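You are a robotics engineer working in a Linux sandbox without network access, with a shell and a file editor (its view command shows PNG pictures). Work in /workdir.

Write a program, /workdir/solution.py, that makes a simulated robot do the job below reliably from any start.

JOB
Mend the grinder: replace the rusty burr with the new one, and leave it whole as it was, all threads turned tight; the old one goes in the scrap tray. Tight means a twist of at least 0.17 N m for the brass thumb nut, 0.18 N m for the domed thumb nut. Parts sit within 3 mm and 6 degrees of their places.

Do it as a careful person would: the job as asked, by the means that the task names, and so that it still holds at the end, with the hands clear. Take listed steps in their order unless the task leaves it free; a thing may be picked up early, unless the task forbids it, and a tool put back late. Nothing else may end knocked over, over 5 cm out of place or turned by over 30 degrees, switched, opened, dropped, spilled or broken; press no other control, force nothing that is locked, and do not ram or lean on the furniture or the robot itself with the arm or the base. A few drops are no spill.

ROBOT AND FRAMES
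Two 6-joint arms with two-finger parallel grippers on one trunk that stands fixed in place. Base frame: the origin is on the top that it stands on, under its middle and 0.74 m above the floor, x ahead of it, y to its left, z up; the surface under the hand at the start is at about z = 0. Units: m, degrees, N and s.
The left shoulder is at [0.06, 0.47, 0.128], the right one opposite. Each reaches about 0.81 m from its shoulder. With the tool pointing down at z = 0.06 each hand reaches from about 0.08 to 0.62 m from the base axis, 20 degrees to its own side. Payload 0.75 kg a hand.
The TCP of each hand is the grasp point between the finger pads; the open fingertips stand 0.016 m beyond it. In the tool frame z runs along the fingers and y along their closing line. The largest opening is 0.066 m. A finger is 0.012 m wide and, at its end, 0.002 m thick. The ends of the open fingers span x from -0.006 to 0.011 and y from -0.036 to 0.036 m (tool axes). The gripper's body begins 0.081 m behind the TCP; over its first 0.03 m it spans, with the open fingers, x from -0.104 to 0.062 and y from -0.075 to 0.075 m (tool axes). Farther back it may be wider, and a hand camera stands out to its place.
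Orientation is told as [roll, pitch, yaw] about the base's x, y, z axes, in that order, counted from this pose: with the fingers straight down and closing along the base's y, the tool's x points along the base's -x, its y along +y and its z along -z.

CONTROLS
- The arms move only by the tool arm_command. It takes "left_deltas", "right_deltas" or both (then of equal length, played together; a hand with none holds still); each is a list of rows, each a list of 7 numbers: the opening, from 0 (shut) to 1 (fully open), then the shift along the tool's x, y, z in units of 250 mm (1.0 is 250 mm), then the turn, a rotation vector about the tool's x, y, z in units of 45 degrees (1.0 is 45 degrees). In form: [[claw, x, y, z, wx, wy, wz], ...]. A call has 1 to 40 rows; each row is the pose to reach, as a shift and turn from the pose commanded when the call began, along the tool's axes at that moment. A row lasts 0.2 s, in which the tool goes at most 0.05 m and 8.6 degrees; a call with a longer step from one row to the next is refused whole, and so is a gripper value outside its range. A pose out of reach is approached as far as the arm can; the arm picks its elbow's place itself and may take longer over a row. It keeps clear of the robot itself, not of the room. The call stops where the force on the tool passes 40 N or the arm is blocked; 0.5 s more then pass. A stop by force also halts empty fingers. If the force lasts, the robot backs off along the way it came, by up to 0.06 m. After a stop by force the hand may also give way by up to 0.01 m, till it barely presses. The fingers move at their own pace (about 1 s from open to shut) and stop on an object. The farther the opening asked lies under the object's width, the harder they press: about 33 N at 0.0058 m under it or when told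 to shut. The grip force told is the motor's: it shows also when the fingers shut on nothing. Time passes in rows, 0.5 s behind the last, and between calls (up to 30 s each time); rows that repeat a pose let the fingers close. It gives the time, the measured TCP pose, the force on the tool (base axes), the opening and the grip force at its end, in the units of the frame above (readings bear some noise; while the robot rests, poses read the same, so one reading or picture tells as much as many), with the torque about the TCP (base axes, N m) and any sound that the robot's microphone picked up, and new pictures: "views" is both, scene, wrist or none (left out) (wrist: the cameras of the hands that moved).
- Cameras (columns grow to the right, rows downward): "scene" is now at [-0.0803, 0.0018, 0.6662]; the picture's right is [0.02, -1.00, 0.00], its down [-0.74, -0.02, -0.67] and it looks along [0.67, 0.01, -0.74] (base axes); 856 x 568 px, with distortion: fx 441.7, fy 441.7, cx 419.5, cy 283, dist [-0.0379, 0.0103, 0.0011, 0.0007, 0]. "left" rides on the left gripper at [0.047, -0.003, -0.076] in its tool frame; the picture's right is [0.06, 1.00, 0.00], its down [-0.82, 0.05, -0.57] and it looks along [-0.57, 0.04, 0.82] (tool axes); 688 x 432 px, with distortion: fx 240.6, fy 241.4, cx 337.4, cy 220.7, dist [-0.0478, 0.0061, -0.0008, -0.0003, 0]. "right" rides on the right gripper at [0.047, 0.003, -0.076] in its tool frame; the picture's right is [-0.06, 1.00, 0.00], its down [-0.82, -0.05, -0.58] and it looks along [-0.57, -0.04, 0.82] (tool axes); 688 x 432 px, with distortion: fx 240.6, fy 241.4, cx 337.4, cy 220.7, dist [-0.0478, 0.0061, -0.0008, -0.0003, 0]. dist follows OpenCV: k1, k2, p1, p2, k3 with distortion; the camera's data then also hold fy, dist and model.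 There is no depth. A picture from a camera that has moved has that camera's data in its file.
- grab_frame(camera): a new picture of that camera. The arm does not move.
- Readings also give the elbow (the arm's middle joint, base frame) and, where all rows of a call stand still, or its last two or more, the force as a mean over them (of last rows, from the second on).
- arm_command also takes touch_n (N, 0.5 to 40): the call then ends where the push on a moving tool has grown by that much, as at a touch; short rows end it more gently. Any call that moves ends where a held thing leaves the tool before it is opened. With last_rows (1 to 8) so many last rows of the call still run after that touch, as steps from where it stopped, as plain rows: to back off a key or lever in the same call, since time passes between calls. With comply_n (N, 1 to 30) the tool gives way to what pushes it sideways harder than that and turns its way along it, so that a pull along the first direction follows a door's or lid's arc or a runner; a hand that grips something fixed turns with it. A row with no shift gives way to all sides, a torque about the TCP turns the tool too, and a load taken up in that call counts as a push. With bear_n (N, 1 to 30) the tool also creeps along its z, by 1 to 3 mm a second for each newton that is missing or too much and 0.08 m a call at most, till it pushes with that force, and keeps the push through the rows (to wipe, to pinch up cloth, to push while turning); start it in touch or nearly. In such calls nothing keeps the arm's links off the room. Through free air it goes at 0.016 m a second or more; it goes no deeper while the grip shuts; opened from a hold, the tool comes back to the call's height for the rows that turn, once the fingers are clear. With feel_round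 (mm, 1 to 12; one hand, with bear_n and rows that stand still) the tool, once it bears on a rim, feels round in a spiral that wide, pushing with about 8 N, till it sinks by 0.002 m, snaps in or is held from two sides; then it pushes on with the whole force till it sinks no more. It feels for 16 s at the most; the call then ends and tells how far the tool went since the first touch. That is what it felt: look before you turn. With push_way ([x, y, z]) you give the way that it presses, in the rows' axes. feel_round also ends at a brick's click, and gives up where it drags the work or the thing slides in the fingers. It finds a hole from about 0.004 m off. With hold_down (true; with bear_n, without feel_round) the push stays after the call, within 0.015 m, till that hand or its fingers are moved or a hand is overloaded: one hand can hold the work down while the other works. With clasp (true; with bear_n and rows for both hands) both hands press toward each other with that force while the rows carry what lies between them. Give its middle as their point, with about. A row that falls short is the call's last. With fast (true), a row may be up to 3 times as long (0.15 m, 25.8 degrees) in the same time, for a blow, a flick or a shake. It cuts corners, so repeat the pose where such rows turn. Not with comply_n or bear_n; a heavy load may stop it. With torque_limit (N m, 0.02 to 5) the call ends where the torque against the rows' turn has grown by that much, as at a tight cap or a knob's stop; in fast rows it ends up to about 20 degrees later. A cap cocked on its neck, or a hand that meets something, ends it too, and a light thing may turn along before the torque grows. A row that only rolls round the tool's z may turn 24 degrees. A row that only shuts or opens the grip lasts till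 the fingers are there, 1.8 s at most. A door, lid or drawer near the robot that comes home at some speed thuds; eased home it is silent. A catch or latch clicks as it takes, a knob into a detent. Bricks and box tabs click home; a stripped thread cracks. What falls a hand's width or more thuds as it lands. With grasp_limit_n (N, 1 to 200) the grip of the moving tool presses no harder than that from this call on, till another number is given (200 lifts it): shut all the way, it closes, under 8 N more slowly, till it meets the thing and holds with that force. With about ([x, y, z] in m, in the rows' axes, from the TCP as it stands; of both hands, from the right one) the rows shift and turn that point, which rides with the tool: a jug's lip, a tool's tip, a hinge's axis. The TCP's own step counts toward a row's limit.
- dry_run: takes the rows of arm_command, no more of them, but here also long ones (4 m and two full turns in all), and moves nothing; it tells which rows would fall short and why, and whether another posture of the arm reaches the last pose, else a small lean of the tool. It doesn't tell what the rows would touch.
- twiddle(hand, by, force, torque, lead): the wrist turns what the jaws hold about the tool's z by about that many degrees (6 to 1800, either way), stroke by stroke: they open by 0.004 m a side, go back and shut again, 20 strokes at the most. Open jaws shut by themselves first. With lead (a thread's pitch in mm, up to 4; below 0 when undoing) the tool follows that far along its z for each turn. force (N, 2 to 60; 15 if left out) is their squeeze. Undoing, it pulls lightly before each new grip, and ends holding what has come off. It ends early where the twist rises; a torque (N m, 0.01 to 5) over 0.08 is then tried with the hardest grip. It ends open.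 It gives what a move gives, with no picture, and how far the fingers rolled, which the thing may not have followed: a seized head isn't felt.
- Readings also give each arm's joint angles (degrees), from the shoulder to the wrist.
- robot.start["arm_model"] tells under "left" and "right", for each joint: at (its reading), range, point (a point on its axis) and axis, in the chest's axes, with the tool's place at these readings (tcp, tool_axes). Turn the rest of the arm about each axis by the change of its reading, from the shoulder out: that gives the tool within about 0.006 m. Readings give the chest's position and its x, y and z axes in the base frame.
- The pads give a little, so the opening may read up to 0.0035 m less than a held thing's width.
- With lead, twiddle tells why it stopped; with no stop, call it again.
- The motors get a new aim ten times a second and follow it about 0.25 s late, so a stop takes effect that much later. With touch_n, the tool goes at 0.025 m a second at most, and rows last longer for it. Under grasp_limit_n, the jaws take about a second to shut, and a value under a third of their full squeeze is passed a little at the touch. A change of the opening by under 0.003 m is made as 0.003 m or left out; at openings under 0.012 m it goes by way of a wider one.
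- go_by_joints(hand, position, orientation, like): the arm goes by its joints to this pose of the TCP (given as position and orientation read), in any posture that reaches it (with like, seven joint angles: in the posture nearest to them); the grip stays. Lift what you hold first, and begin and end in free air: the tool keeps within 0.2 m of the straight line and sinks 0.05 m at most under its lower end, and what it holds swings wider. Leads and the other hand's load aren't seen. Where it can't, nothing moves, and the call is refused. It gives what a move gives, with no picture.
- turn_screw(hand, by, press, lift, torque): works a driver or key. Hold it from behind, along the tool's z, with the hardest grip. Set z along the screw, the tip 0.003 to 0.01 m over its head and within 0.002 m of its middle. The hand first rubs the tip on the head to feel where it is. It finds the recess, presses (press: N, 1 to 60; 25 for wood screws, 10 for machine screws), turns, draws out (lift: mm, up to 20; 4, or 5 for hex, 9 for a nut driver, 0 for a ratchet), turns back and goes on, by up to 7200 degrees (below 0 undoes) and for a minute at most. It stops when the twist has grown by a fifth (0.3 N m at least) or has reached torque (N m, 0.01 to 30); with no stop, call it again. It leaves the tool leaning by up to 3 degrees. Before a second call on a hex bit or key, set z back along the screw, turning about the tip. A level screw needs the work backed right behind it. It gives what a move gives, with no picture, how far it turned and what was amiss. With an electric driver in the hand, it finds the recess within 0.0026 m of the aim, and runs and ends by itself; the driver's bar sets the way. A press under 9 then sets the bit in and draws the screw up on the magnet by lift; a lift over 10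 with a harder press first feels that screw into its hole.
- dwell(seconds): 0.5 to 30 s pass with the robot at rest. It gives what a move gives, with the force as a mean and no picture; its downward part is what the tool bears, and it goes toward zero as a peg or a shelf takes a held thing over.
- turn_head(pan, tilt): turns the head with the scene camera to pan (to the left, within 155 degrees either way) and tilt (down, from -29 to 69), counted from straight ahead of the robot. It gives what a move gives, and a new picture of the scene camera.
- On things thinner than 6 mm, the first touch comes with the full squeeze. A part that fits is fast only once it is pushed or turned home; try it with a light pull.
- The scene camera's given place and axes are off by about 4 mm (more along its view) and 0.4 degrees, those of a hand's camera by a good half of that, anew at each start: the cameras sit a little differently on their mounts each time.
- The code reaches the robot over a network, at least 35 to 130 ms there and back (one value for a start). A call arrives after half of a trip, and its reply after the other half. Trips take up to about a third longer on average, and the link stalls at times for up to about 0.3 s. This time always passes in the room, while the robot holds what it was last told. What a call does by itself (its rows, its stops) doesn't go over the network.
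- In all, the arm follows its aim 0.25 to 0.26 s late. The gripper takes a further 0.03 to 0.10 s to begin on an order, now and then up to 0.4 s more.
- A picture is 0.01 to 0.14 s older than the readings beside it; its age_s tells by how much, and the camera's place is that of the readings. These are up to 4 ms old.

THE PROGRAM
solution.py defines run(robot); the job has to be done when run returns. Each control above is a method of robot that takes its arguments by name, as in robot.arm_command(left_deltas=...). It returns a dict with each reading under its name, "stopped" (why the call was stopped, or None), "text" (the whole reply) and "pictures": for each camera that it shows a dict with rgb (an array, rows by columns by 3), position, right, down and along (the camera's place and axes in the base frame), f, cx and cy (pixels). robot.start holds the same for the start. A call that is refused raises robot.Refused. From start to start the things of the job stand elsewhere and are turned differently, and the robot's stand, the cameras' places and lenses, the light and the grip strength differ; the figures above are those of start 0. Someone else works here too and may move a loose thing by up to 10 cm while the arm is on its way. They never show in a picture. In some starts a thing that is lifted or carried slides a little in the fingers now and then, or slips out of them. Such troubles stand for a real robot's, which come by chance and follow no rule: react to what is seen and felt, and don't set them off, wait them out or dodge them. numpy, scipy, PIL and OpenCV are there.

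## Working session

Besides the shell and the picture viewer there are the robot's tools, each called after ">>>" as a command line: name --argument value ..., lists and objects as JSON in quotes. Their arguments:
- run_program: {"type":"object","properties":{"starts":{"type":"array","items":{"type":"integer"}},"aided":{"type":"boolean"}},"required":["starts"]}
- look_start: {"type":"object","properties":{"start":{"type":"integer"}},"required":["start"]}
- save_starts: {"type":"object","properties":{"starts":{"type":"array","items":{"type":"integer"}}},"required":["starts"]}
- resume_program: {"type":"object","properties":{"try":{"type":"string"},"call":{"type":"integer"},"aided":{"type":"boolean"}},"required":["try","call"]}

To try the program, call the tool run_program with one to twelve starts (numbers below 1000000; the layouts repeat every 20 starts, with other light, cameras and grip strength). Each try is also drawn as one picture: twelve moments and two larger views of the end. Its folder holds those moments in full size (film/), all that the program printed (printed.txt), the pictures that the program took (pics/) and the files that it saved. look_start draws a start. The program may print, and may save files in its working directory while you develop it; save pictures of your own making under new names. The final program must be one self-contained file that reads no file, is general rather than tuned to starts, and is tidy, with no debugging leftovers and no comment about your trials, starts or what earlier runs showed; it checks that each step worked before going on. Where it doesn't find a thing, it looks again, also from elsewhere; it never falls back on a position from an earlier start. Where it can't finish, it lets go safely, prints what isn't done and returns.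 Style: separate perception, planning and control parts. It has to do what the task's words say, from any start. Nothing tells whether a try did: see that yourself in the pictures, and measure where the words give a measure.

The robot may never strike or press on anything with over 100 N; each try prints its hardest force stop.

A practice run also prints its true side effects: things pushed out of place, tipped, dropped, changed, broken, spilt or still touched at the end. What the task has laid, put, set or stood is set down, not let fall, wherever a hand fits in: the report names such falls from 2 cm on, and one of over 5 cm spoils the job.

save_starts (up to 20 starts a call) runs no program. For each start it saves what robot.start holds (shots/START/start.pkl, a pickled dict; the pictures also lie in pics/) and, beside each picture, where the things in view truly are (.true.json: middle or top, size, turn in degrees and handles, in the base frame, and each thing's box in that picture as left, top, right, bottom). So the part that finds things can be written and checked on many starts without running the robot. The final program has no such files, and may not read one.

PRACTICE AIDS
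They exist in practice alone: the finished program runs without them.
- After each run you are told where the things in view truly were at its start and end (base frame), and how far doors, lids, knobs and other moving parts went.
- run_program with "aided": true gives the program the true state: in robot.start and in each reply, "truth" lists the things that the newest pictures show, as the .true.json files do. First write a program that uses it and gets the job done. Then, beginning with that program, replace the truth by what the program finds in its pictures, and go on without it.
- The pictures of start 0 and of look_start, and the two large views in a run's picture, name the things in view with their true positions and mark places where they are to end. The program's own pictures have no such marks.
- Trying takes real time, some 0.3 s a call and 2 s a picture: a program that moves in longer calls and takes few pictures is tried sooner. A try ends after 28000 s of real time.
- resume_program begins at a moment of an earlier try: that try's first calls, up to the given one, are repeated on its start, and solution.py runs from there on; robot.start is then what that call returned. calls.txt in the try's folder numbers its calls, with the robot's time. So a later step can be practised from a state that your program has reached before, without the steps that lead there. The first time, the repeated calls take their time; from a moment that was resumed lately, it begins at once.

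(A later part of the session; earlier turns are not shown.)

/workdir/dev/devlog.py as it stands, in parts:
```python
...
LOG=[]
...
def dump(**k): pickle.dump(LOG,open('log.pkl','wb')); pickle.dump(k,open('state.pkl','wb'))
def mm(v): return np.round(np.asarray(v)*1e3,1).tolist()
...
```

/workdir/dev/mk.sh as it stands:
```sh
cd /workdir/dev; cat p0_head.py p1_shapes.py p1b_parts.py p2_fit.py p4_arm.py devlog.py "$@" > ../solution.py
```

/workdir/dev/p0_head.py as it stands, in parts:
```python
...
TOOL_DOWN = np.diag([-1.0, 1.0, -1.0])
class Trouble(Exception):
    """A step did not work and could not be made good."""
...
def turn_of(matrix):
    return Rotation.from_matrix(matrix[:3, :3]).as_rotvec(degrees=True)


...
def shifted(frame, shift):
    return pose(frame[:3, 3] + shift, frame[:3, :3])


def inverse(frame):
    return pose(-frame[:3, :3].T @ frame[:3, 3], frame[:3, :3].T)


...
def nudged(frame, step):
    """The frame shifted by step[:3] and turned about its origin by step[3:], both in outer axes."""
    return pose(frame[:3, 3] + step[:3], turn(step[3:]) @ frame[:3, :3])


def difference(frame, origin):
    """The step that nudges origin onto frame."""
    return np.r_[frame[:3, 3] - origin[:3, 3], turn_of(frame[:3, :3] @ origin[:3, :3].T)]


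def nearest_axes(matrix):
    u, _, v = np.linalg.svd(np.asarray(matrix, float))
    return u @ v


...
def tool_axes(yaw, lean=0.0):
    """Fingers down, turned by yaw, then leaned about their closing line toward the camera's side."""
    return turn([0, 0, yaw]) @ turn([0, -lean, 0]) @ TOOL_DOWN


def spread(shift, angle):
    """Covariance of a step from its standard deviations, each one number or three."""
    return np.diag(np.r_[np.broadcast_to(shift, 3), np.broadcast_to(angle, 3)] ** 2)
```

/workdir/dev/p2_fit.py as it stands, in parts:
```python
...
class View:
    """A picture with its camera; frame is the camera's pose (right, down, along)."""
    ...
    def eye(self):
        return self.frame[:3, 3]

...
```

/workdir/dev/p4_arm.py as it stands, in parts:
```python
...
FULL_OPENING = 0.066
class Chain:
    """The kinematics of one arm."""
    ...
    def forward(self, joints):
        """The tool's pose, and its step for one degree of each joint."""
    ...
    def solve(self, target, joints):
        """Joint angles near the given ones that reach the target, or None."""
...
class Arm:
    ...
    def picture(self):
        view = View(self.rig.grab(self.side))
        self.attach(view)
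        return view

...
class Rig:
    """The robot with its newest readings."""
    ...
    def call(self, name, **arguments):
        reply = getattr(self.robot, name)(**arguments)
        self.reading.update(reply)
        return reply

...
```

```bash
cd /workdir/dev; cat p2_fit.py p4_arm.py
```

```text
# ======================================================================================
# Perception: pictures and outline fitting
# ======================================================================================

class View:
    """A picture with its camera; frame is the camera's pose (right, down, along)."""

    def __init__(self, picture):
        self.rgb = np.asarray(picture["rgb"])
        self.image = cv2.GaussianBlur(self.rgb.astype(np.float32), (0, 0), 0.6)
        axes = nearest_axes(np.array([picture["right"], picture["down"], picture["along"]]).T)
        self.frame = pose(picture["position"], axes)
        self.focal = np.array([picture["f"], picture.get("fy", picture["f"])], float)
        self.centre = np.array([picture["cx"], picture["cy"]], float)
        self.dist = np.array(picture.get("dist", np.zeros(5)), float)
        self.covered = np.zeros(self.rgb.shape[:2], bool)

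    @property
    def eye(self):
        return self.frame[:3, 3]

    def project(self, points):
        local = (np.asarray(points, float) - self.eye) @ self.frame[:3, :3]
        depth = np.maximum(local[..., 2], 1e-4)
        x, y = local[..., 0] / depth, local[..., 1] / depth
        rr = np.minimum(x * x + y * y, 5.0)
        k1, k2, p1, p2, k3 = self.dist
        gain = 1 + rr * (k1 + rr * (k2 + rr * k3))
        bent = np.stack([x * gain + 2 * p1 * x * y + p2 * (rr + 2 * x * x),
                         y * gain + p1 * (rr + 2 * y * y) + 2 * p2 * x * y], -1)
        return np.clip(bent * self.focal + self.centre, -3e4, 3e4)

    def rays(self, pixels):
        matrix = np.array([[self.focal[0], 0, self.centre[0]], [0, self.focal[1], self.centre[1]], [0, 0, 1]])
        flat = cv2.undistortPoints(np.asarray(pixels, float).reshape(-1, 1, 2), matrix, self.dist).reshape(-1, 2)
        return np.c_[flat, np.ones(len(flat))] @ self.frame[:3, :3].T

    def on_level(self, pixels, z):
        rays = self.rays(pixels)
        return self.eye + rays * ((z - self.eye[2]) / rays[:, 2])[:, None]

    def sees(self, pixels, border=4):
        height, width = self.covered.shape
        u, v = pixels[..., 0], pixels[..., 1]
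        inside = (u > border) & (u < width - 1 - border) & (v > border) & (v < height - 1 - border)
        return inside & ~self.covered[np.clip(v.astype(int), 0, height - 1), np.clip(u.astype(int), 0, width - 1)]

    def sample(self, pixels):
        pixels = pixels.astype(np.float32)
        return cv2.remap(self.image, pixels[..., 0], pixels[..., 1], cv2.INTER_CUBIC,
                         borderMode=cv2.BORDER_REPLICATE)


def find_edges(view, outline, reach):
    """Looks across each sample of an outline for the edge; gives its pixel, the normal and whether it is there."""
    points, tangents, polarity = outline[:, :3], outline[:, 3:6], outline[:, 6]
    pixels = view.project(points)
    along = view.project(points + 1e-4 * tangents) - pixels
    along /= np.linalg.norm(along, axis=1)[:, None] + 1e-12
    normal = np.c_[-along[:, 1], along[:, 0]]
    pitch = 0.25 if reach <= 3 else 0.5
    span = int(round(1 / pitch))
    offsets = np.arange(-reach - 1, reach + 1 + pitch / 2, pitch)
    across = pixels[:, None] + offsets[None, :, None] * normal[:, None]
    profile = sum(view.sample(across + side * along[:, None]) for side in (-1, 0, 1)) / 3
    change = profile[:, span:] - profile[:, :-span]
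    offsets = (offsets[span:] + offsets[:-span]) / 2
    strength = np.where(change.sum(2) * polarity[:, None] < 0, 0, np.linalg.norm(change, axis=2))
    best = np.argmax(strength * (1 - 0.3 * np.abs(offsets) / reach), 1)
    peak = strength[np.arange(len(best)), best]
    weight = np.clip(strength - 0.6 * peak[:, None], 0, None) * (np.abs(offsets - offsets[best][:, None]) < 1.6)
    offset = (weight * offsets).sum(1) / (weight.sum(1) + 1e-9)
    return pixels + offset[:, None] * normal, normal, (peak > 5) & (np.abs(offset) < reach)


def visible(view, points, obstacles=()):
    """Which points lie in the picture, with neither the fingers nor a (shape, pose) of obstacles before them."""
    seen = view.sees(view.project(points)) & ((points - view.eye) @ view.frame[:3, 2] > 0.02)
    return seen & ~hidden_by(obstacles, view.eye, points)


class Match:
    """The result of an outline fit: pose, its covariance, and the share and number of samples that agree."""

    def __init__(self, frame, covariance, share=0.0, count=0):
        self.frame, self.covariance, self.share, self.count = frame, covariance, share, count


def fit_outline(views, shape, expected, prior, start=None, obstacles=(), reaches=(5, 3, 2, 1.5)):
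    """Moves a shape from its expected pose, held by a prior covariance, till its outline lies on the edges."""
    frame = expected if start is None else start
    stiffness = np.linalg.inv(prior)
    match = Match(frame, prior)
    for reach in reaches:
        local, targets, normals, found, used = [], [], [], [], []
        for view in views:
            outline = shape.outline(carry(inverse(frame), view.eye))
            outline = outline[visible(view, carry(frame, outline[:, :3]), obstacles)]
            if len(outline):
                edges = find_edges(view, placed(frame, outline), reach)
                for store, item in zip((used, local, targets, normals, found), (view, outline[:, :3], *edges)):
                    store.append(item)
        if sum(len(item) for item in local) < 8:
            return Match(frame, prior)
        found = np.concatenate(found)

        def misfit(trial):
            return np.concatenate([((view.project(carry(trial, points)) - target) * normal).sum(1)
                                   for view, points, target, normal in zip(used, local, targets, normals)])

        probes = np.diag([1e-5] * 3 + [1e-2] * 3)
        base = misfit(frame)
        slope = np.stack([(misfit(nudged(frame, probe)) - base) / probe.sum() for probe in probes], 1)
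        drift, step = difference(frame, expected), np.zeros(6)
        for scale in (reach / 2, reach / 3, reach / 4, reach / 5, reach / 5):
            weight = found / (1 + ((base + slope @ step) / scale) ** 2) ** 2 / max(0.6, reach / 2) ** 2
            information = slope.T @ (slope * weight[:, None]) + stiffness
            step = -np.linalg.solve(information, slope.T @ (weight * base) + stiffness @ drift)
        frame = nudged(frame, step)
        agree = found & (np.abs(base + slope @ step) < 0.7)
        match = Match(frame, np.linalg.inv(information), agree.mean(), int(agree.sum()))
    return match


def search_outline(views, shape, expected, prior, obstacles=(), tries=25, reach=10):
    """Fits an outline from many first guesses drawn from the prior, and gives the fit that agrees best."""
    draws = np.random.default_rng(0).multivariate_normal(np.zeros(6), prior, tries)
    draws[0] = 0
    stages = [stage for stage in (10, 10, 7, 5, 3, 2) if stage <= reach]
    rough = [fit_outline(views, shape, expected, prior, nudged(expected, draw), obstacles, stages) for draw in draws]
    best = max(rough, key=lambda match: match.count * match.share)
    return fit_outline(views, shape, expected, prior, best.frame, obstacles, (2, 2, 1.5))


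# ======================================================================================
# Control: the arms
# ======================================================================================

FULL_OPENING = 0.066


class Chain:
    """The kinematics of one arm."""

    def __init__(self, reading, side):
        model = reading["arm_model"][side]
        chest = pose(reading["chest position"], nearest_axes(np.array(reading["chest axes"]).T))
        self.used = [i for i, axis in enumerate(model["axis"]) if np.linalg.norm(axis) > 0.5]
        self.zero = np.array(model["at"])[self.used]
        self.limits = np.array(model["range"])[self.used]
        self.points = carry(chest, np.array(model["point"])[self.used])
        self.axes = np.array(model["axis"])[self.used] @ chest[:3, :3].T
        self.axes /= np.linalg.norm(self.axes, axis=1)[:, None]
        self.tool = chest @ pose(model["tcp"], nearest_axes(np.array(model["tool_axes"]).T))

    def forward(self, joints):
        """The tool's pose, and its step for one degree of each joint."""
        motion, points, axes = np.eye(4), [], []
        for point, axis, angle in zip(self.points, self.axes, joints - self.zero):
            points.append(carry(motion, point))
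            axes.append(motion[:3, :3] @ axis)
            axes_now = turn(axis * angle)
            motion = motion @ pose(point - axes_now @ point, axes_now)
        tool = motion @ self.tool
        return tool, np.vstack([np.radians(np.cross(axes, tool[:3, 3] - np.array(points))).T, np.array(axes).T])

    def solve(self, target, joints):
        """Joint angles near the given ones that reach the target, or None."""
        joints, scale = np.array(joints, float), np.array([200.0] * 3 + [1.0] * 3)
        for _ in range(40):
            tool, jacobian = self.forward(joints)
            miss = difference(target, tool) * scale
            if np.abs(miss).max() < 0.005:
                return joints
            jacobian = jacobian * scale[:, None]
            step = np.linalg.solve(jacobian.T @ jacobian + 1e-4 * np.eye(6), jacobian.T @ miss)
            joints += step * min(1.0, 25 / np.abs(step).max())
            joints[2] = max(joints[2], self.limits[2, 0] + 8)
        return None


class Arm:
    """One arm. Its true pose is the read one, put right by joint offsets that are learnt from pictures."""

    def __init__(self, rig, side):
        self.rig, self.side = rig, side
        self.chain = Chain(rig.reading, side)
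        self.offsets, self.doubt = np.zeros(6), np.eye(6) * 2.0 ** 2
        self.fixed_at = self.joints
        self.opening = min(1.0, self.width / FULL_OPENING)
        self.mount = inverse(self.read_pose) @ View(rig.reading["pictures"][side]).frame

    def read(self, name):
        return self.rig.reading[self.side + "_" + name]

    @property
    def joints(self):
        return np.array(self.read("joint angles"))[self.chain.used]

    @property
    def width(self):
        return self.read("grip_width")

    @property
    def read_pose(self):
        axes = Rotation.from_euler("xyz", self.read("orientation"), degrees=True).as_matrix() @ TOOL_DOWN
        return pose(self.read("position"), axes)

    @property
    def pose(self):
        joints = self.joints
        return self.chain.forward(joints + self.offsets)[0] @ inverse(self.chain.forward(joints)[0]) @ self.read_pose

    def uncertainty(self):
        """Covariance of the joint offsets, grown by the way travelled since they were last seen."""
        travel = np.linalg.norm((self.joints - self.fixed_at) * [1, 1, 1, 1, 1, 0.3])
        return self.doubt + np.eye(6) * min(0.08 + 0.01 * travel, 0.5) ** 2

    def pose_doubt(self):
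        jacobian = self.chain.forward(self.joints + self.offsets)[1]
        return jacobian @ self.uncertainty() @ jacobian.T + spread(0.0005, 0.1)

    def correct(self, seen, covariance):
        """Takes up a pose of the tool that a picture gave."""
        jacobian = self.chain.forward(self.joints + self.offsets)[1]
        doubt = self.uncertainty()
        for _ in range(3):
            gain = doubt @ jacobian.T @ np.linalg.inv(jacobian @ doubt @ jacobian.T + spread(0.00005, 0.02))
            self.offsets = self.offsets + gain @ difference(seen, self.pose)
        self.doubt = doubt - gain @ jacobian @ doubt + gain @ covariance @ gain.T
        self.fixed_at = self.joints

    def send(self, steps, **options):
        """Plays steps (shift and turn from the commanded pose, in base axes)."""
        axes = self.pose[:3, :3]
        rows = [[float(value) for value in (self.opening, *(step[:3] @ axes / 0.25), *(step[3:] @ axes / 45))]
                for step in np.atleast_2d(steps)]
        return self.rig.call("arm_command", **{self.side + "_deltas": rows}, **options)

    def step(self, step, pace=0.03, rest=0, **options):
        """One straight step, in rows of at most pace."""
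        step = np.asarray(step, float)
        count = int(np.clip(np.ceil(max(np.linalg.norm(step[:3]) / pace, np.linalg.norm(step[3:]) / 8.4)), 1, 40 - rest))
        return self.send([step * min(i, count) / count for i in range(1, count + rest + 1)], **options)

    def go(self, target, pace=0.03, **options):
        return self.step(difference(target, self.pose), pace, **options)

    def settle(self, target, side=0.0007, height=0.0015, angle=0.7, tries=12):
        """Closes in on a pose in free air by small steps."""
        for attempt in range(tries):
            miss = difference(target, self.pose)
            if np.hypot(*miss[:2]) < side and abs(miss[2]) < height and np.linalg.norm(miss[3:]) < angle:
                return True
            self.step(miss * (1.0 if np.linalg.norm(miss[:3]) > 0.006 else 0.85), 0.02)
        return False

    def set_opening(self, width, **options):
        self.opening = float(np.clip(width / FULL_OPENING, 0, 1))
        return self.send(np.zeros(6), **options)

    def picture(self):
        view = View(self.rig.grab(self.side))
        self.attach(view)
        return view

    def attach(self, view):
        """Sets a picture's camera pose from the arm's, and marks what the fingers cover."""
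        view.frame = self.mount
        covered = np.zeros(view.covered.shape, np.uint8)
        for hull in Fingers(self.width).hulls:
            cv2.fillConvexPoly(covered, cv2.convexHull(view.project(hull).astype(np.int32)), 1)
        view.covered = cv2.dilate(covered, np.ones((7, 7), np.uint8)) > 0
        view.frame = self.pose @ self.mount


class Rig:
    """The robot with its newest readings."""

    def __init__(self, robot):
        self.robot, self.reading = robot, dict(robot.start)
        self.arms = {side: Arm(self, side) for side in ("left", "right")}

    def call(self, name, **arguments):
        reply = getattr(self.robot, name)(**arguments)
        self.reading.update(reply)
        return reply

    def grab(self, camera):
        return self.robot.grab_frame(camera=camera)["pictures"][camera]
```

```bash
cd /workdir/dev; cat devlog.py dv.py; cat e7.py
```

```text
import pickle, os
LOG=[]
_call=Rig.call; _grab=Rig.grab
def _lcall(self,name,**k):
    r=_call(self,name,**k); LOG.append((name,k,{a:b for a,b in r.items() if a not in('pictures',)})); return r
def _lgrab(self,camera):
    r=self.robot.grab_frame(camera=camera); p=r['pictures'][camera]
    LOG.append(('grab',camera,dict(picture=p,truth=r.get('truth'),reading={a:b for a,b in self.reading.items() if a not in('pictures','truth')}))); return p
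Rig.call=_lcall; Rig.grab=_lgrab
def note(**k): LOG[-1][2].update(k)
def dump(**k): pickle.dump(LOG,open('log.pkl','wb')); pickle.dump(k,open('state.pkl','wb'))
def mm(v): return np.round(np.asarray(v)*1e3,1).tolist()
def show(a,tag=''):
    r=a.rig.reading; T=a.pose
    print(len(LOG),tag,'t',r['t'],mm(T[:3,3]),turn_of(T[:3,:3]@TOOL_DOWN).round(1).tolist(),'F',a.read('wrist_force'),'T',a.read('ft_torque'),'w',a.width,a.read('grip_force'),r.get('stopped'))
def extra(r): print('   >>',' | '.join(l for l in r['text'].split('\n') if not l.startswith(('left_','right_','chest','head pan','t:'))))
def calibrate(arm,view):
    view.frame=arm.mount; view.covered[:]=False
    m=search_outline([view],Fingers(arm.width),np.eye(4),spread(0.0025,0.2),tries=8)
    arm.mount=inverse(m.frame)@arm.mount; print('mount',arm.side,mm(m.frame[:3,3]),m.share)
def locate(arm,members,obstacles=(),search=False):
    v=arm.picture(); T=arm.pose; G=Group([(s,inverse(T)@f) for s,f in members])
    m=search_outline([v],G,T,arm.pose_doubt(),obstacles,tries=20 if search else 1,reach=10 if search else 7)
    seen=T@inverse(m.frame)@T; d=difference(seen,T)
    print('  loc',mm(d[:3]),d[3:].round(2).tolist(),round(m.share,2),m.count,'sd',mm(np.sqrt(np.diag(m.covariance))[:3]))
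    if m.share>.4: arm.correct(seen,m.covariance)
    v.frame=arm.pose@arm.mount; note(frame=v.frame,tool=arm.pose,mount=arm.mount); return v
def tru(rig,*names):
    for t in LOG[-1][2].get('truth') or []:
        if t['name'] in names: print('    true',t['name'],t['centre'],t['yaw'],t['tilt'],t['foot_top_z'])

def roll(a,seq,**k):
    """seq of (width,dz,roll) key rows in tool axes"""
    rows=[]; prev=0
    for w,dz,r in seq:
        n=max(1,int(np.ceil(abs(r-prev)/23.5)))
        for i in range(1,n+1): rows.append([w/.066,0,0,-dz/.25,0,0,float(prev+(r-prev)*i/n)/45])
        prev=r
    a.opening=seq[-1][0]/.066
    return a.rig.call('arm_command',**{a.side+'_deltas':rows},**k)
def keep(a,T):
    m=difference(T,a.pose)
    if np.hypot(*m[:2])>.0012 or abs(m[2])>.002 or np.linalg.norm(m[3:])>1.5: a.settle(T,tries=6)
def undo(a,xy,z,y0,sw,wopen,nfirst,name,pitch=.001):
    turned=0
    while turned<4500:
        keep(a,pose([*xy,z+turned/360*pitch],tool_axes(y0)))
        if turned<nfirst:
            n=40//(4+2*int(np.ceil(sw/23.5))); seq=[]
            for i in range(n): seq+=[(0,0,0),(0,0,-sw),(0,0,-sw),(wopen,0,-sw),(wopen,0,0),(wopen,0,0)]
            roll(a,seq); turned+=n*sw; show(a,'st%d'%turned)
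        else:
            roll(a,[(0,0,0),(0,0,-sw),(0,0,-sw)]); turned+=sw; z0=a.pose[2,3]
            a.step([0,0,.006,0,0,0]); up=a.pose[2,3]-z0; show(a,'pull%d %.1f'%(turned,up*1e3))
            if up>.0025:
                a.step([0,0,.005,0,0,0]); show(a,'pull2'); a.rig.grab(a.side); tru(a.rig,name)
                if a.pose[2,3]-z0>.0065: return
                a.step([0,0,-.005,0,0,0])
            roll(a,[(0,-.006,0),(wopen,-.006,0),(wopen,-.006,sw)])
def put(a,xy,z,yaw,wopen,zc=.24):
    T=a.pose; a.go(shifted(T,[0,0,max(0,zc-T[2,3])])); a.go(pose([*xy,zc],tool_axes(yaw))); a.go(pose([*xy,z+.015],tool_axes(yaw))); show(a,'above')
    r=a.step([0,0,-.03,0,0,0],pace=.003,touch_n=5); show(a,'touch'); a.set_opening(wopen); a.step([0,0,.03,0,0,0]); a.rig.grab(a.side)
def resume(robot,path):
    s=pickle.load(open(path,'rb')); now=dict(robot.start)
    class Fake: start=s['start']
    rig=Rig(Fake); rig.robot=robot; rig.reading.update(now); L,R=rig.arms['left'],rig.arms['right']
    L.offsets=s['off']; L.mount=s['mount']; R.mount=s['mountR']; L.opening=min(1,L.width/.066); L.doubt=np.eye(6)*.3**2; L.fixed_at=L.joints
    return rig,s
def see(a,S,F,yaw=.01,tries=10):
    v=a.picture(); m=search_outline([v],S,F,spread([.003,.003,.001],[.3,.3,yaw]),tries=tries,reach=10 if tries>1 else 5); note(frame=v.frame,tool=a.pose,mount=a.mount,part=m.frame)
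    print('  see',mm(m.frame[:3,3]),round(yaw_of(m.frame),1),round(m.share,2),m.count); return m.frame
def held(a,S,H,v=None,yaw=.01):
    v=v or a.picture(); T=a.pose
    m=search_outline([v],S,T@H,spread(.002,[2,2,yaw]),tries=3,reach=5); H2=inverse(T)@m.frame; note(frame=v.frame,tool=T,mount=a.mount,held=H2)
    print('  held',mm(H2[:3,3]),'at',mm(m.frame[:3,3]),turn_of(m.frame).round(1).tolist(),round(m.share,2),m.count,'sd',mm(np.sqrt(np.diag(m.covariance))[:3]),np.sqrt(np.diag(m.covariance))[3:].round(2).tolist()); return H2
def take(a,S,F,yaw,h,wopen,name,ys=.01):
    a.set_opening(wopen); at=lambda F,z:pose(F[:3,3]+[0,0,h+z],tool_axes(yaw+(yaw_of(F) if ys>.1 else 0)))
    a.go(at(F,.12)); a.go(at(F,.04)); F=see(a,S,F,ys); a.settle(at(F,.012),height=.003); F=see(a,S,F,ys,1); a.settle(at(F,0),height=.001); F=see(a,S,F,ys,1); tru(a.rig,name)
    a.set_opening(0); show(a,'grip'); H=held(a,S,inverse(a.pose)@F,yaw=ys); a.step([0,0,.03,0,0,0],pace=.01); H=held(a,S,H,yaw=ys); tru(a.rig,name); return H
def over(a,S,H,F,members,name,ys=.01,n=2):
    a.go(F@inverse(H))
    for i in range(n):
        v=locate(a,members,[(S,a.pose@H)],search=i==0); H=held(a,S,H,v,ys); tru(a.rig,name)
        a.settle(F@inverse(H),side=.0005); print('   part at',mm((a.pose@H)[:3,3]))
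    return H
import sys,pickle,glob,os
_src=''.join(open('/workdir/dev/'+f).read() for f in open('/workdir/dev/mk.sh').read().split('cat ')[1].split(' devlog')[0].split())
exec(_src)
np.set_printoptions(suppress=True,linewidth=200,precision=4)
def rundir(n): return glob.glob('/workdir/runs/%03d_*'%n if isinstance(n,int) else '/workdir/runs/%03d_start%d'%tuple(n))[0]
def loadlog(n): return pickle.load(open(rundir(n)+'/log.pkl','rb'))
def views(n):
    out=[]
    for i,(a,b,d) in enumerate(loadlog(n)):
        if a=='grab':
            v=View(d['picture']); v.i=i+1; v.cam=b; v.d=d; v.given=v.frame
            if 'frame' in d: v.frame=d['frame']
            out.append(v)
    return out
def draw(v,pts=(),k=2,roi=None,gam=1,label=None):
    im=v.rgb[...,::-1]
    if gam!=1: im=(255*(im/255.)**gam).astype(np.uint8)
    im=cv2.resize(im,None,fx=k,fy=k,interpolation=cv2.INTER_CUBIC)
    for P,col in zip(pts,[(0,255,0),(255,0,255),(255,255,0),(0,0,255)]*9):
        for u,w in (v.project(np.asarray(P)[:,:3]) if np.shape(P)[-1]>=3 else P):
            if 0<=u<2000 and 0<=w<2000: cv2.circle(im,(int(round((u+.5)*k-.5)),int(round((w+.5)*k-.5))),1,col,-1)
    if roi: im=im[int(roi[1]*k):int(roi[3]*k),int(roi[0]*k):int(roi[2]*k)].copy()
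    cv2.putText(im,str(label if label is not None else getattr(v,'i','')),(3,15),0,.5,(0,255,255),1)
    return im
def grid(ims,n,path='/workdir/pics/z.png'):
    h=max(i.shape[0] for i in ims); w=max(i.shape[1] for i in ims)
    ims=[cv2.copyMakeBorder(i,0,h-i.shape[0],0,w-i.shape[1],cv2.BORDER_CONSTANT) for i in ims]
    while len(ims)%n: ims.append(ims[0]*0)
    cv2.imwrite(path,np.vstack([np.hstack(ims[i:i+n]) for i in range(0,len(ims),n)]))
def mm(v): return np.round(np.asarray(v)*1e3,1).tolist()
def plot(ys,x=None,w=950,h=230,title='',dots=False):
    im=np.full((h,w,3),255,np.uint8); lo=min(np.nanmin(y) for y in ys); hi=max(np.nanmax(y) for y in ys)+1e-9
    for y,col in zip(ys,[(200,0,0),(0,0,220),(0,150,0),(0,140,200),(150,0,150),(0,0,0)]):
        xx=np.arange(len(y)) if x is None else np.asarray(x); P=np.c_[45+(xx-xx.min())/(np.ptp(xx)+1e-9)*(w-55),h-10-(np.asarray(y)-lo)/(hi-lo)*(h-20)].astype(np.int32)
        if not dots: cv2.polylines(im,[P],False,col,1,cv2.LINE_AA)
        for p in P: cv2.circle(im,tuple(int(a) for a in p),2,col,-1)
    cv2.putText(im,'%.2f'%hi,(0,14),0,.4,0); cv2.putText(im,'%.2f'%lo,(0,h-6),0,.4,0); cv2.putText(im,title+(' x %.2f..%.2f'%(xx.min(),xx.max()) if x is not None else ''),(60,14),0,.45,0); cv2.rectangle(im,(0,0),(w-1,h-1),(180,180,180))
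    return im
def run(robot):
    rig,s=resume(robot,'/workdir/runs/008_start4/state.pkl'); L,R=rig.arms['left'],rig.arms['right']
    try:
        G=upright(.2958,.0622,.012,1); at=lambda x,y,z:G@pose((x,y,z)); base=[(BODY,G)]
        H=take(L,BURR,upright(.352,.191,.012,1),0,.0395,.036,'burr')
        L.go(upright(.352,.191,.185,1)@inverse(H)); H=over(L,BURR,H,at(0,0,.166),base,'burr')
        for k in range(3):
            L.step([0,0,-.031,0,0,0],pace=.004,touch_n=5); show(L,'down'); v=locate(L,base,[(BURR,L.pose@H)]); tru(rig,'burr','coffee grinder')
            if rig.reading['stopped']: break
        L.set_opening(.036); L.step([0,0,.075,0,0,0]); base+=[(BURR,at(0,0,.085))]; locate(L,base); tru(rig,'burr')
        L.go(pose([.42,.32,.22],tool_axes(-90)))
        H=take(L,HOPPER,upright(.421,.323,.012),-90,.052,.036,'iron hopper',2)
        L.go(upright(.40,.3,.185,1)@inverse(H)); H=held(L,HOPPER,H,yaw=1); L.go(upright(.296,.062,.185,1)@inverse(H))
        H=over(L,HOPPER,H,at(0,0,.135),base,'iron hopper',1)
        L.step([0,0,-.028,0,0,0],pace=.004,touch_n=5); show(L,'down'); H=over(L,HOPPER,H,at(0,0,.106),base,'iron hopper',1,1)
        L.step([0,0,-.031,0,0,0],pace=.004,touch_n=5); show(L,'down'); v=locate(L,base,[(HOPPER,L.pose@H)]); tru(rig,'iron hopper','coffee grinder')
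        L.set_opening(.036); L.step([0,0,.06,0,0,0]); base+=[(SEATED_HOPPER,at(0,0,.085))]; locate(L,base); tru(rig,'iron hopper')
        L.go(pose([.229,.315,.2],tool_axes(-10)))
        H=take(L,BRASS_NUT,upright(.229,.315,.012,0),-10,.0185,.036,'brass thumb nut')
        L.go(upright(.229,.315,.14,0)@inverse(H)); L.go(at(*STUDS[0],.125)@inverse(H))
        H=over(L,BRASS_NUT,H,at(*STUDS[0],.106),base,'brass thumb nut')
        L.step([0,0,-.02,0,0,0],pace=.002,touch_n=5); show(L,'down'); v=locate(L,base,[(BRASS_NUT,L.pose@H)]); held(L,BRASS_NUT,H,v); tru(rig,'brass thumb nut','coffee grinder')
        for k in range(8):
            roll(L,[(0,0,0),(0,0,70),(0,0,70)]); show(L,'in'); rig.grab('left'); tru(rig,'brass thumb nut'); roll(L,[(.034,0,0),(.034,0,-70),(.034,0,-70)]); show(L,'back')
    finally: dump(off=L.offsets,mount=L.mount,mountR=R.mount,start=s['start'])
```

View /workdir/start0/pics/000_scene.png

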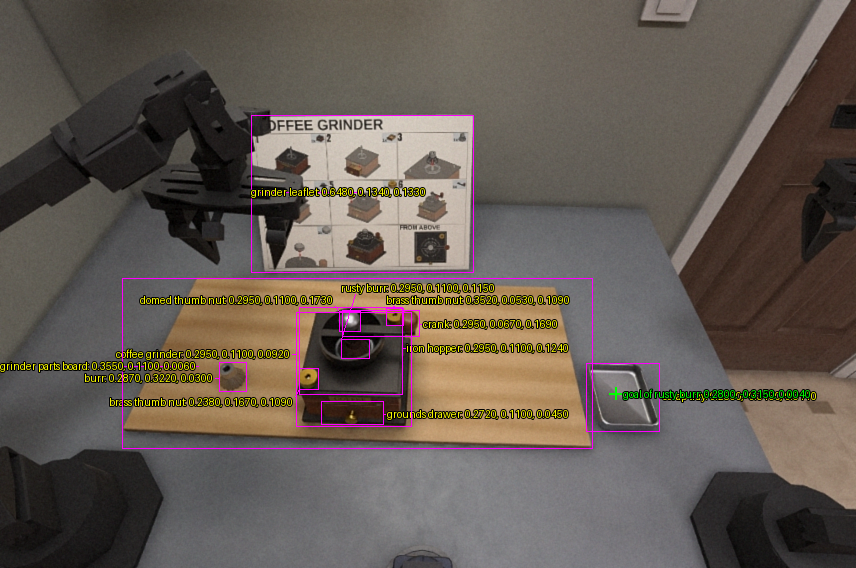

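```bash
cd /workdir; ls shots/0 shots/0/pics; cat shots/0/pics/*scene*.true.json | head -c 3500; echo; cat dev/sid.py dev/sid2.py dev/sid3.py dev/e8.py; ls runs; cat runs/009_start4/printed.txt | tail -60
```

```text
shots/0:
pics
start.pkl

shots/0/pics:
000_left.json
000_left.png
000_left.true.json
000_right.json
000_right.png
000_right.true.json
000_scene.json
000_scene.png
000_scene.true.json
{"time_s": 0.0, "things": [{"name": "grounds drawer", "centre": [0.272, 0.11, 0.045], "size": [0.088, 0.131, 0.04], "yaw": -90.0, "tilt": 0, "foot_top_z": [0.025, 0.065], "box": [321, 401, 383, 424]}, {"name": "burr", "centre": [0.287, 0.322, 0.03], "size": [0.041, 0.041, 0.035], "yaw": -175.0, "tilt": 0, "foot_top_z": [0.012, 0.047], "box": [219, 362, 246, 391]}, {"name": "iron hopper", "centre": [0.295, 0.11, 0.124], "size": [0.138, 0.138, 0.054], "yaw": -90.0, "tilt": 0, "foot_top_z": [0.097, 0.151], "box": [299, 307, 402, 394]}, {"name": "crank", "centre": [0.295, 0.067, 0.169], "size": [0.105, 0.025, 0.036], "yaw": -90.0, "tilt": 0, "foot_top_z": [0.151, 0.187], "box": [342, 310, 419, 336]}, {"name": "brass thumb nut", "centre": [0.238, 0.167, 0.109], "size": [0.024, 0.024, 0.016], "yaw": -90.0, "tilt": 0, "foot_top_z": [0.101, 0.117], "box": [299, 368, 318, 389]}, {"name": "brass thumb nut", "centre": [0.352, 0.053, 0.109], "size": [0.024, 0.024, 0.016], "yaw": -90.0, "tilt": 0, "foot_top_z": [0.101, 0.117], "box": [386, 308, 403, 325]}, {"name": "domed thumb nut", "centre": [0.295, 0.11, 0.173], "size": [0.028, 0.028, 0.02], "yaw": -90.0, "tilt": 0, "foot_top_z": [0.163, 0.183], "box": [339, 311, 360, 331]}, {"name": "rusty burr", "centre": [0.295, 0.11, 0.115], "size": [0.041, 0.041, 0.035], "yaw": -90.0, "tilt": 0, "foot_top_z": [0.097, 0.132], "box": [341, 339, 369, 358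]}, {"name": "scrap", "top": [0.28, -0.315, 0.004], "size": [0.084, 0.104], "yaw": -90.0}, {"name": "coffee grinder", "centre": [0.295, 0.11, 0.092], "size": [0.16, 0.16, 0.16], "yaw": -90.0, "tilt": 0, "foot_top_z": [0.012, 0.172], "box": [296, 312, 411, 426]}, {"name": "grinder parts board", "centre": [0.355, 0.11, 0.006], "size": [0.72, 0.32, 0.012], "yaw": -90.0, "tilt": 0, "foot_top_z": [0.0, 0.012], "box": [122, 278, 592, 448]}, {"name": "scrap tray", "centre": [0.28, -0.315, 0.011], "size": [0.09, 0.11, 0.022], "yaw": -90.0, "tilt": 0, "foot_top_z": [0.0, 0.022], "box": [586, 363, 659, 431]}, {"name": "grinder leaflet", "centre": [0.648, 0.134, 0.133], "size": [0.42, 0.193, 0.265], "yaw": -87.0, "tilt": 0, "foot_top_z": [0.0, 0.265], "box": [251, 115, 473, 272]}]}
from dv import *
def track(run,side='left'):
    L=loadlog(run); s=pickle.load(open(rundir(run)+'/state.pkl','rb'))['start']; ch=Chain(s,side)
    rp=lambda d:pose(d[side+'_position'],Rotation.from_euler('xyz',d[side+'_orientation'],degrees=True).as_matrix()@TOOL_DOWN)
    C=rp(s); q=np.array(s[side+'_joint angles'])[ch.used]; out=[]
    for a,b,d in L:
        if a=='grab': continue
        if side+'_deltas' in b:
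            r=np.array(b[side+'_deltas'][-1]); C=C@pose(r[1:4]*.25,turn(r[4:]*45))
        q=np.array(d[side+'_joint angles'])[ch.used]
        out.append((ch.solve(C,q),ch.solve(rp(d),q),q,C,rp(d)))
    return out,ch
if __name__=='__main__':
    o,ch=track((10,4)); qc=np.array([x[0] for x in o])[1:]; qm=np.array([x[1] for x in o])[1:]
    grid([p for j in range(6) for p in (plot([qc[:,j],qm[:,j]],title='j%d'%j,w=1200),plot([(qc-qm)[1:,j]],np.diff(qm[:,j]),title='e vs dq',dots=True,w=600))],2)
from sid import *
for run in ((10,4),(10,25)):
    o,ch=track(run); qc=np.array([x[0] for x in o])[1:]; qm=np.array([x[1] for x in o])[1:]; e=qc-qm; dq=np.diff(qm,axis=0); dc=np.diff(qc,axis=0)
    L=[l for l in loadlog(run)][1:]; W=np.array([np.r_[l[2]['left_wrist_force'],l[2]['left_ft_torque']] for l in L])
    Js=[ch.forward(q)[1]*np.array([180/np.pi]*3+[1]*3)[:,None] for q in qm]; tau=np.array([J.T@w for J,w in zip(Js,W)])
    print(run)
    for j in range(6):
        mv=abs(dq[:,j])>.15; s=np.sign(dq[mv,j]); c=np.linalg.lstsq(np.c_[s,s*0+1],e[1:][mv,j],rcond=None)[0]; r=e[1:][mv,j]-np.c_[s,s*0+1]@c
        k=np.polyfit(e[:,j],tau[:,j],1); big=abs(dq[mv,j])>1
        print(j,'w %.2f bias %.2f scatter %.2f n %d'%(c[0],c[1],r.std(),mv.sum()),'w big %.2f'%np.mean((r*s)[big]+c[0]),'k Nm/deg %.2f off %.2f res(deg) %.2f'%(k[0],k[1],(tau[:,j]-np.polyval(k,e[:,j])).std()/abs(k[0])))
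    # small-step data: elbow and wrist error against position
    if run[1]==4:
        for j in (2,4): print(np.c_[qm[:33,j],e[:33,j]].round(2).T)
from sid import *
for run in ((10,25),):
    o,ch=track(run); L=loadlog(run)
    print('pose-vs-joints',np.std([x[1]-x[2] for x in o[1:]],0).round(3))
    for k in list(range(2,35))+list(range(104,112)):
        x=o[k]; d=difference(x[3],x[4]); r=np.array([.21,-.37,0]); r/=np.linalg.norm(r); t=np.cross(UP,r)
        print(k,'dt %.1f'%(L[k][2]['t']-L[k-1][2]['t']),'dc',(x[0]-o[k-1][0])[[1,2,4]].round(2),'dq',(x[1]-o[k-1][1])[[1,2,4]].round(2),'e',(x[0]-x[1])[[1,2,4]].round(2),'rad,z,pitch',round(d[:3]@r*1e3,1),round(d[2]*1e3,1),round(d[3:]@t,2),'F',round(np.array(L[k][2]['left_wrist_force'])@r,1),L[k][2]['left_wrist_force'][2])
def run(robot):
    rig=Rig(robot); rng=np.random.default_rng(1)
    try:
        L,R=rig.arms['left'],rig.arms['right']
        R.go(pose([.3,-.4,.3],tool_axes(0)))
        L.go(pose([.27,.1,.27],tool_axes(-45)))
        for rep in range(2):
            for k in (-1,1):
                for i in range(8): L.step([0,0,k*.003,0,0,0])
        for i in range(70):
            J=L.chain.forward(L.joints)[1]; d=rng.normal(size=6)*rng.choice([.15,.4,1.0]); m=difference(pose([.27,.1,.25],tool_axes(-45)),L.pose)
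            L.step(J@d+.15*m,rest=int(rng.integers(0,2))*2)
        for pace in (.03,.005,.002):
            for k in (-1,1): L.step([0,0,k*.025,0,0,0],pace=pace)
        for i in range(5): rig.call('dwell',seconds=.5)
        for i in range(8): L.step(np.zeros(6))
    finally: dump(start=robot.start)
002_start4
003_start4
004_start4
005_start4
006_start24
006_start25
006_start27
006_start29
007_start4
008_start4
009_start4
010_start25
010_start4
    true iron hopper [0.295, 0.063, 0.14] -89.0 0 [0.113, 0.167]
   part at [295.5, 62.9, 117.3]
92 down t 657.8 [295.6, 62.7, 167.4] [0.6, 1.5, -88.7] F [-2.4, 3.0, -6.6] T [-0.12, -0.09, 0.01] w 0.0201 33.2 stopped in row 3 (left hand): the force on the tool changed by as much as was asked; the commanded pose now lies on the row's line, as far along as the tool got
  loc [-0.2, 0.1, -0.0] [0.02, 0.02, -0.02] 0.58 35 sd [0.5, 0.4, 0.6]
    true iron hopper [0.295, 0.063, 0.141] -89.0 0 [0.114, 0.169]
    true coffee grinder [0.296, 0.062, 0.092] -89.0 0 [0.012, 0.172]
  loc [-0.5, 1.2, 0.1] [-0.33, -0.29, 0.11] 0.84 278 sd [0.2, 0.3, 0.2]
    true iron hopper [0.296, 0.062, 0.124] -89.0 0 [0.097, 0.151]
  see [227.1, 317.8, 12.0] -0.0 0.94 68
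  see [226.6, 318.2, 11.9] -0.0 0.89 64
  see [226.7, 318.3, 12.5] -0.0 0.86 62
    true brass thumb nut [0.229, 0.315, 0.02] -61.0 0 [0.012, 0.028]
    true brass thumb nut [0.225, 0.363, 0.02] -14.0 0 [0.012, 0.028]
107 grip t 669.6 [225.9, 319.0, 29.1] [0.1, 0.0, -10.4] F [-0.4, -0.6, 2.7] T [-0.05, -0.01, -0.01] w 0.0232 32.7 None
  held [-0.7, -0.2, 16.8] at [226.6, 318.7, 12.4] [0.1, -0.5, 0.0] 0.86 36 sd [0.3, 0.3, 0.4] [1.44, 0.88, 0.01]
  held [-0.9, -0.1, 16.8] at [223.7, 321.8, 36.1] [0.8, 0.5, -0.0] 0.83 35 sd [0.3, 0.3, 0.4] [1.42, 0.81, 0.01]
    true brass thumb nut [0.226, 0.319, 0.045] -61.0 1 [0.036, 0.053]
    true brass thumb nut [0.225, 0.363, 0.02] -14.0 0 [0.012, 0.028]
  loc [0.7, -2.4, -0.2] [-0.17, 0.54, -0.2] 0.92 117 sd [0.1, 0.1, 0.2]
  held [-0.9, -0.2, 16.6] at [239.7, 113.4, 122.3] [-0.4, -0.1, 0.5] 0.81 34 sd [0.3, 0.3, 0.4] [1.43, 0.87, 0.01]
    true brass thumb nut [0.24, 0.113, 0.129] -60.0 0 [0.121, 0.137]
    true brass thumb nut [0.225, 0.363, 0.02] -14.0 0 [0.012, 0.028]
   part at [238.2, 117.9, 118.4]
  loc [-0.1, 0.1, 0.3] [0.03, 0.04, -0.07] 0.92 113 sd [0.1, 0.2, 0.2]
  held [-0.8, -0.2, 16.5] at [238.0, 118.1, 118.7] [0.0, 0.0, 1.0] 0.83 35 sd [0.3, 0.3, 0.4] [1.4, 0.84, 0.01]
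    true brass thumb nut [0.238, 0.117, 0.126] -59.0 0 [0.118, 0.134]
    true brass thumb nut [0.225, 0.363, 0.02] -14.0 0 [0.012, 0.028]
   part at [238.0, 118.1, 118.7]
121 down t 682.5 [238.0, 116.3, 128.3] [-1.2, 0.1, -9.3] F [0.5, -0.5, 2.1] T [-0.16, -0.11, -0.01] w 0.0232 33.0 stopped in row 10 (left hand): the force on the tool changed by as much as was asked; the commanded pose now lies on the row's line, as far along as the tool got
  loc [-0.1, -0.3, -0.3] [0.06, 0.03, -0.04] 0.89 108 sd [0.1, 0.2, 0.1]
  held [-0.7, -0.2, 16.5] at [238.6, 115.4, 111.6] [-1.0, -0.5, 1.0] 0.83 35 sd [0.3, 0.3, 0.4] [1.46, 0.9, 0.01]
    true brass thumb nut [0.239, 0.115, 0.119] -59.0 1 [0.11, 0.127]
    true brass thumb nut [0.225, 0.363, 0.02] -14.0 0 [0.012, 0.028]
    true coffee grinder [0.296, 0.062, 0.092] -89.0 0 [0.012, 0.172]
123 in t 684.2 [235.2, 115.6, 127.8] [-1.2, -0.1, -79.5] F [0.5, -3.1, 4.3] T [0.07, 0.01, 0.02] w 0.0232 32.8 None
    true brass thumb nut [0.235, 0.114, 0.119] -129.0 1 [0.11, 0.127]
    true brass thumb nut [0.225, 0.363, 0.02] -14.0 0 [0.012, 0.028]
125 back t 686.9 [236.5, 116.3, 127.8] [-1.0, 0.4, -9.5] F [1.1, -1.5, 0.4] T [0.13, 0.08, -0.02] w 0.0344 0.0 None
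126 in t 689.0 [230.7, 111.8, 130.4] [-1.8, -0.7, -79.9] F [-1.5, -0.8, 6.0] T [-0.18, 0.03, 0.01] w 0.0158 32.7 None
    true brass thumb nut [0.229, 0.108, 0.114] 111.0 72 [0.095, 0.132]
    true brass thumb nut [0.225, 0.363, 0.02] -14.0 0 [0.012, 0.028]
128 back t 691.7 [237.2, 115.4, 130.2] [-1.2, 0.0, -9.6] F [-0.3, -1.0, 1.5] T [0.0, 0.04, -0.04] w 0.0338 0.3 None
129 in t 693.6 [229.6, 111.5, 130.5] [-1.7, -0.6, -79.7] F [-4.2, -0.6, 8.3] T [-0.03, 0.07, 0.06] w 0.0158 32.8 None
    true brass thumb nut [0.228, 0.109, 0.113] 110.0 71 [0.095, 0.132]
    true brass thumb nut [0.225, 0.363, 0.02] -14.0 0 [0.012, 0.028]
131 back t 696.7 [237.2, 115.8, 130.3] [-1.3, 0.1, -9.8] F [-0.4, 1.2, -0.1] T [-0.07, -0.1, -0.03] w 0.0338 0.1 None
132 in t 698.6 [237.7, 116.1, 130.3] [-1.1, -0.8, -78.9] F [0.8, -1.4, 0.7] T [0.04, 0.08, 0.01] w 0.0 26.3 None
    true brass thumb nut [0.009, 0.06, 0.013] 153.0 150 [-0.002, 0.028]
    true brass thumb nut [0.225, 0.363, 0.02] -14.0 0 [0.012, 0.028]
134 back t 700.7 [237.5, 116.3, 129.9] [-1.1, 0.0, -9.3] F [-0.3, 0.1, 0.6] T [0.03, 0.02, -0.01] w 0.0341 0.0 None
135 in t 702.9 [237.7, 116.5, 129.8] [-0.9, -0.7, -78.9] F [1.3, -1.3, 1.1] T [-0.05, 0.01, 0.0] w 0.0 25.9 None
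    true brass thumb nut [0.009, 0.06, 0.013] 153.0 152 [-0.002, 0.028]
    true brass thumb nut [0.225, 0.363, 0.02] -14.0 0 [0.012, 0.028]
137 back t 704.9 [237.4, 116.7, 129.8] [-1.0, 0.0, -9.3] F [-0.4, 1.2, -0.7] T [-0.16, -0.04, 0.01] w 0.0341 0.0 None
138 in t 707.3 [237.6, 116.3, 129.8] [-1.0, -0.8, -78.9] F [1.1, -2.0, 1.6] T [-0.04, 0.04, -0.01] w 0.0 25.9 None
140 back t 709.5 [237.6, 116.4, 129.5] [-1.1, -0.1, -9.4] F [0.0, 0.8, 0.1] T [-0.08, -0.04, -0.05] w 0.0341 0.1 None
141 in t 711.9 [237.3, 115.7, 129.7] [-1.2, -0.8, -78.9] F [-0.2, 0.5, 0.6] T [-0.07, 0.0, 0.06] w 0.0 26.3 None
143 back t 714.0 [237.3, 116.2, 129.5] [-1.2, 0.0, -9.5] F [1.0, -0.3, -0.3] T [-0.04, 0.01, -0.01] w 0.0341 0.0 None
144 in t 716.0 [238.0, 116.6, 129.5] [-0.9, -0.7, -78.8] F [0.9, -1.4, 1.0] T [-0.01, 0.04, -0.02] w 0.0 25.4 None
146 back t 718.1 [237.5, 117.0, 129.1] [-1.0, 0.1, -9.3] F [-1.6, 3.0, 0.0] T [-0.09, -0.03, -0.03] w 0.0341 0.0 None
```

```bash
cd /workdir/dev; cp p4_arm.py old/p4_arm_v1.py; cp devlog.py old/devlog_v1.py
python - <<'E'
s=open('p4_arm.py').read()
head=s[:s.index('class Arm:')]
new='''class Arm:
    """One arm. Its true pose is the read one, put right by joint offsets that are learnt from pictures.

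    Friction holds each joint till its command leads it by some slack; the commands make up for that.
    """

    SLACK = np.array([0.12, 0.50, 0.40, 0.08, 0.22, 0.10])
    NEGLIGIBLE = np.array([0.03, 0.04, 0.04, 0.10, 0.10, 0.15])

    def __init__(self, rig, side):
        self.rig, self.side = rig, side
        self.chain = Chain(rig.reading, side)
        self.offsets, self.doubt, self.lead = np.zeros(6), np.eye(6) * 2.0 ** 2, np.zeros(6)
        self.update()
        self.fixed_at = self.joints
        self.opening = min(self.width, FULL_OPENING)
        self.mount = inverse(self.pose) @ View(rig.reading["pictures"][side]).frame

    def read(self, name):
        return self.rig.reading[self.side + "_" + name]

    def update(self):
        """Takes the joint angles from the tool's read pose, which is given more finely than they are."""
        axes = Rotation.from_euler("xyz", self.read("orientation"), degrees=True).as_matrix() @ TOOL_DOWN
        coarse = np.array(self.read("joint angles"))[self.chain.used]
        fine = self.chain.solve(pose(self.read("position"), axes), coarse)
        self.joints = coarse if fine is None else fine

    @property
    def width(self):
        return self.read("grip_width")

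    @property
    def pose(self):
        return self.chain.forward(self.joints + self.offsets)[0]

    def uncertainty(self):
        """Covariance of the joint offsets, grown by the way travelled since they were last seen."""
        travel = np.linalg.norm((self.joints - self.fixed_at) * [1, 1, 1, 1, 1, 0.3])
        return self.doubt + np.eye(6) * min(0.08 + 0.01 * travel, 0.5) ** 2

    def pose_doubt(self):
        jacobian = self.chain.forward(self.joints + self.offsets)[1]
        return jacobian @ self.uncertainty() @ jacobian.T + spread(0.0005, 0.1)

    def correct(self, seen, covariance):
        """Takes up a pose of the tool that a picture gave."""
        jacobian = self.chain.forward(self.joints + self.offsets)[1]
        doubt = self.uncertainty()
        for _ in range(3):
            gain = doubt @ jacobian.T @ np.linalg.inv(jacobian @ doubt @ jacobian.T + spread(0.00005, 0.02))
            self.offsets = self.offsets + gain @ difference(seen, self.pose)
        self.doubt = doubt - gain @ jacobian @ doubt + gain @ covariance @ gain.T
        self.fixed_at = self.joints

    def send(self, steps, openings=None, **options):
        """Plays poses, given from the commanded one, as the rows of one call."""
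        openings = [self.opening] * len(steps) if openings is None else openings
        rows = [[float(value) for value in (opening / FULL_OPENING, *(step[:3, 3] / 0.25), *(turn_of(step) / 45))]
                for opening, step in zip(openings, steps)]
        self.opening = openings[-1]
        return self.rig.call("arm_command", **{self.side + "_deltas": rows}, **options)

    def follow(self, poses, touching=False, **options):
        """Moves through true poses, one for each row. In touch, what the joints fall short counts as a push."""
        before = self.joints
        origin = inverse(self.chain.forward(before + self.lead)[0])
        wanted, reached, way, steps = before, before, np.zeros(6), []
        for target in poses:
            wanted = self.chain.solve(target, wanted + self.offsets)
            if wanted is None:
                raise Trouble(f"the {self.side} arm cannot reach {target[:3, 3].round(3)}")
            wanted = wanted - self.offsets
            moves = np.abs(wanted - reached) > self.NEGLIGIBLE
            way, reached = np.where(moves, np.sign(wanted - reached), way), np.where(moves, wanted, reached)
            steps.append(origin @ self.chain.forward(wanted + way * self.SLACK)[0])
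        reply = self.send(steps, **options)
        self.lead = wanted + way * self.SLACK - self.joints
        if reply["stopped"]:
            self.lead = np.zeros(6)
        elif not touching:
            went = way * (self.joints - before) > 0.1
            self.lead = np.where(went, way * self.SLACK, np.clip(self.lead, -self.SLACK, self.SLACK))
        return reply

    def go(self, target, pace=0.025, **options):
        return self.follow(between(self.pose, target, pace), **options)

    def settle(self, target, side=0.0006, height=0.0012, angle=0.6, tries=8):
        """Closes in on a pose in free air."""
        for attempt in range(tries + 1):
            miss = difference(target, self.pose)
            if np.hypot(*miss[:2]) < side and abs(miss[2]) < height and np.linalg.norm(miss[3:]) < angle:
                return True
            if attempt < tries:
                self.go(target, 0.012)
        return False

    def set_opening(self, width, **options):
        return self.send([np.eye(4)], [min(width, FULL_OPENING)], **options)

'''
tail=s[s.index('    def picture(self):'):]
tail=tail.replace('''        self.reading.update(reply)
''','''        self.reading.update(reply)
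        for arm in self.arms.values():
            arm.update()
''')
open('p4_arm.py','w').write(head+new+tail)
h=open('p0_head.py').read()
h=h.replace('''def nearest_axes''','''def between(start, end, pace, turn_pace=5.0):
    """Evenly spaced poses on the straight way from start to end, without the first."""
    step = difference(end, start)
    count = int(max(1, np.ceil(max(np.linalg.norm(step[:3]) / pace, np.linalg.norm(step[3:]) / turn_pace))))
    return [nudged(start, step * i / count) for i in range(1, count + 1)]


def nearest_axes''')
open('p0_head.py','w').write(h)
E
cat > e9.py <<'E'
def run(robot):
    rig=Rig(robot); rng=np.random.default_rng(1); L,R=rig.arms['left'],rig.arms['right']
    try:
        R.go(pose([.3,-.4,.3],tool_axes(0)))
        for a,T in ((L,pose([.27,.1,.25],tool_axes(-45))),(L,pose([.15,.28,.12],tool_axes(0))),(R,pose([.13,-.02,.14],tool_axes(90))),(R,pose([.29,.08,.26],tool_axes(60,30)))):
            if a is R and T[0,3]<.2: L.go(pose([.25,.42,.28],tool_axes(0)))
            a.go(pose(T[:3,3]*[1,1,0]+[0,0,.27],T[:3,:3])); a.go(T); print(a.side,'arrive',mm(difference(a.pose,T)[:3]))
            n0=len(LOG); ok=a.settle(T,side=.0004); print(' settle',ok,len(LOG)-n0)
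            E=[]
            for i in range(10):
                U=shifted(T,[0,0,-.003*(i+1)]); a.go(U); E.append(difference(a.pose,U))
            E=np.array(E); print(' down lat',mm(np.hypot(E[:,0],E[:,1])),'z',mm(E[:,2]))
            a.go(T,.006); print(' up30',mm(difference(a.pose,T)[:3])); U=shifted(T,[0,0,-.03]); a.go(U,.006); print(' down30',mm(difference(a.pose,U)[:3]))
            N=[];F=[]
            for i in range(6):
                U=shifted(T,rng.normal(size=3)*.002+[0,0,-.03]); n0=len(LOG); a.go(U); F.append(np.hypot(*difference(a.pose,U)[:2])); a.settle(U,side=.0004); N.append(len(LOG)-n0)
            print(' random first',mm(F),'calls',N)
    finally: dump(start=robot.start)
E
sh mk.sh e9.py
```

```text
(no output)
```

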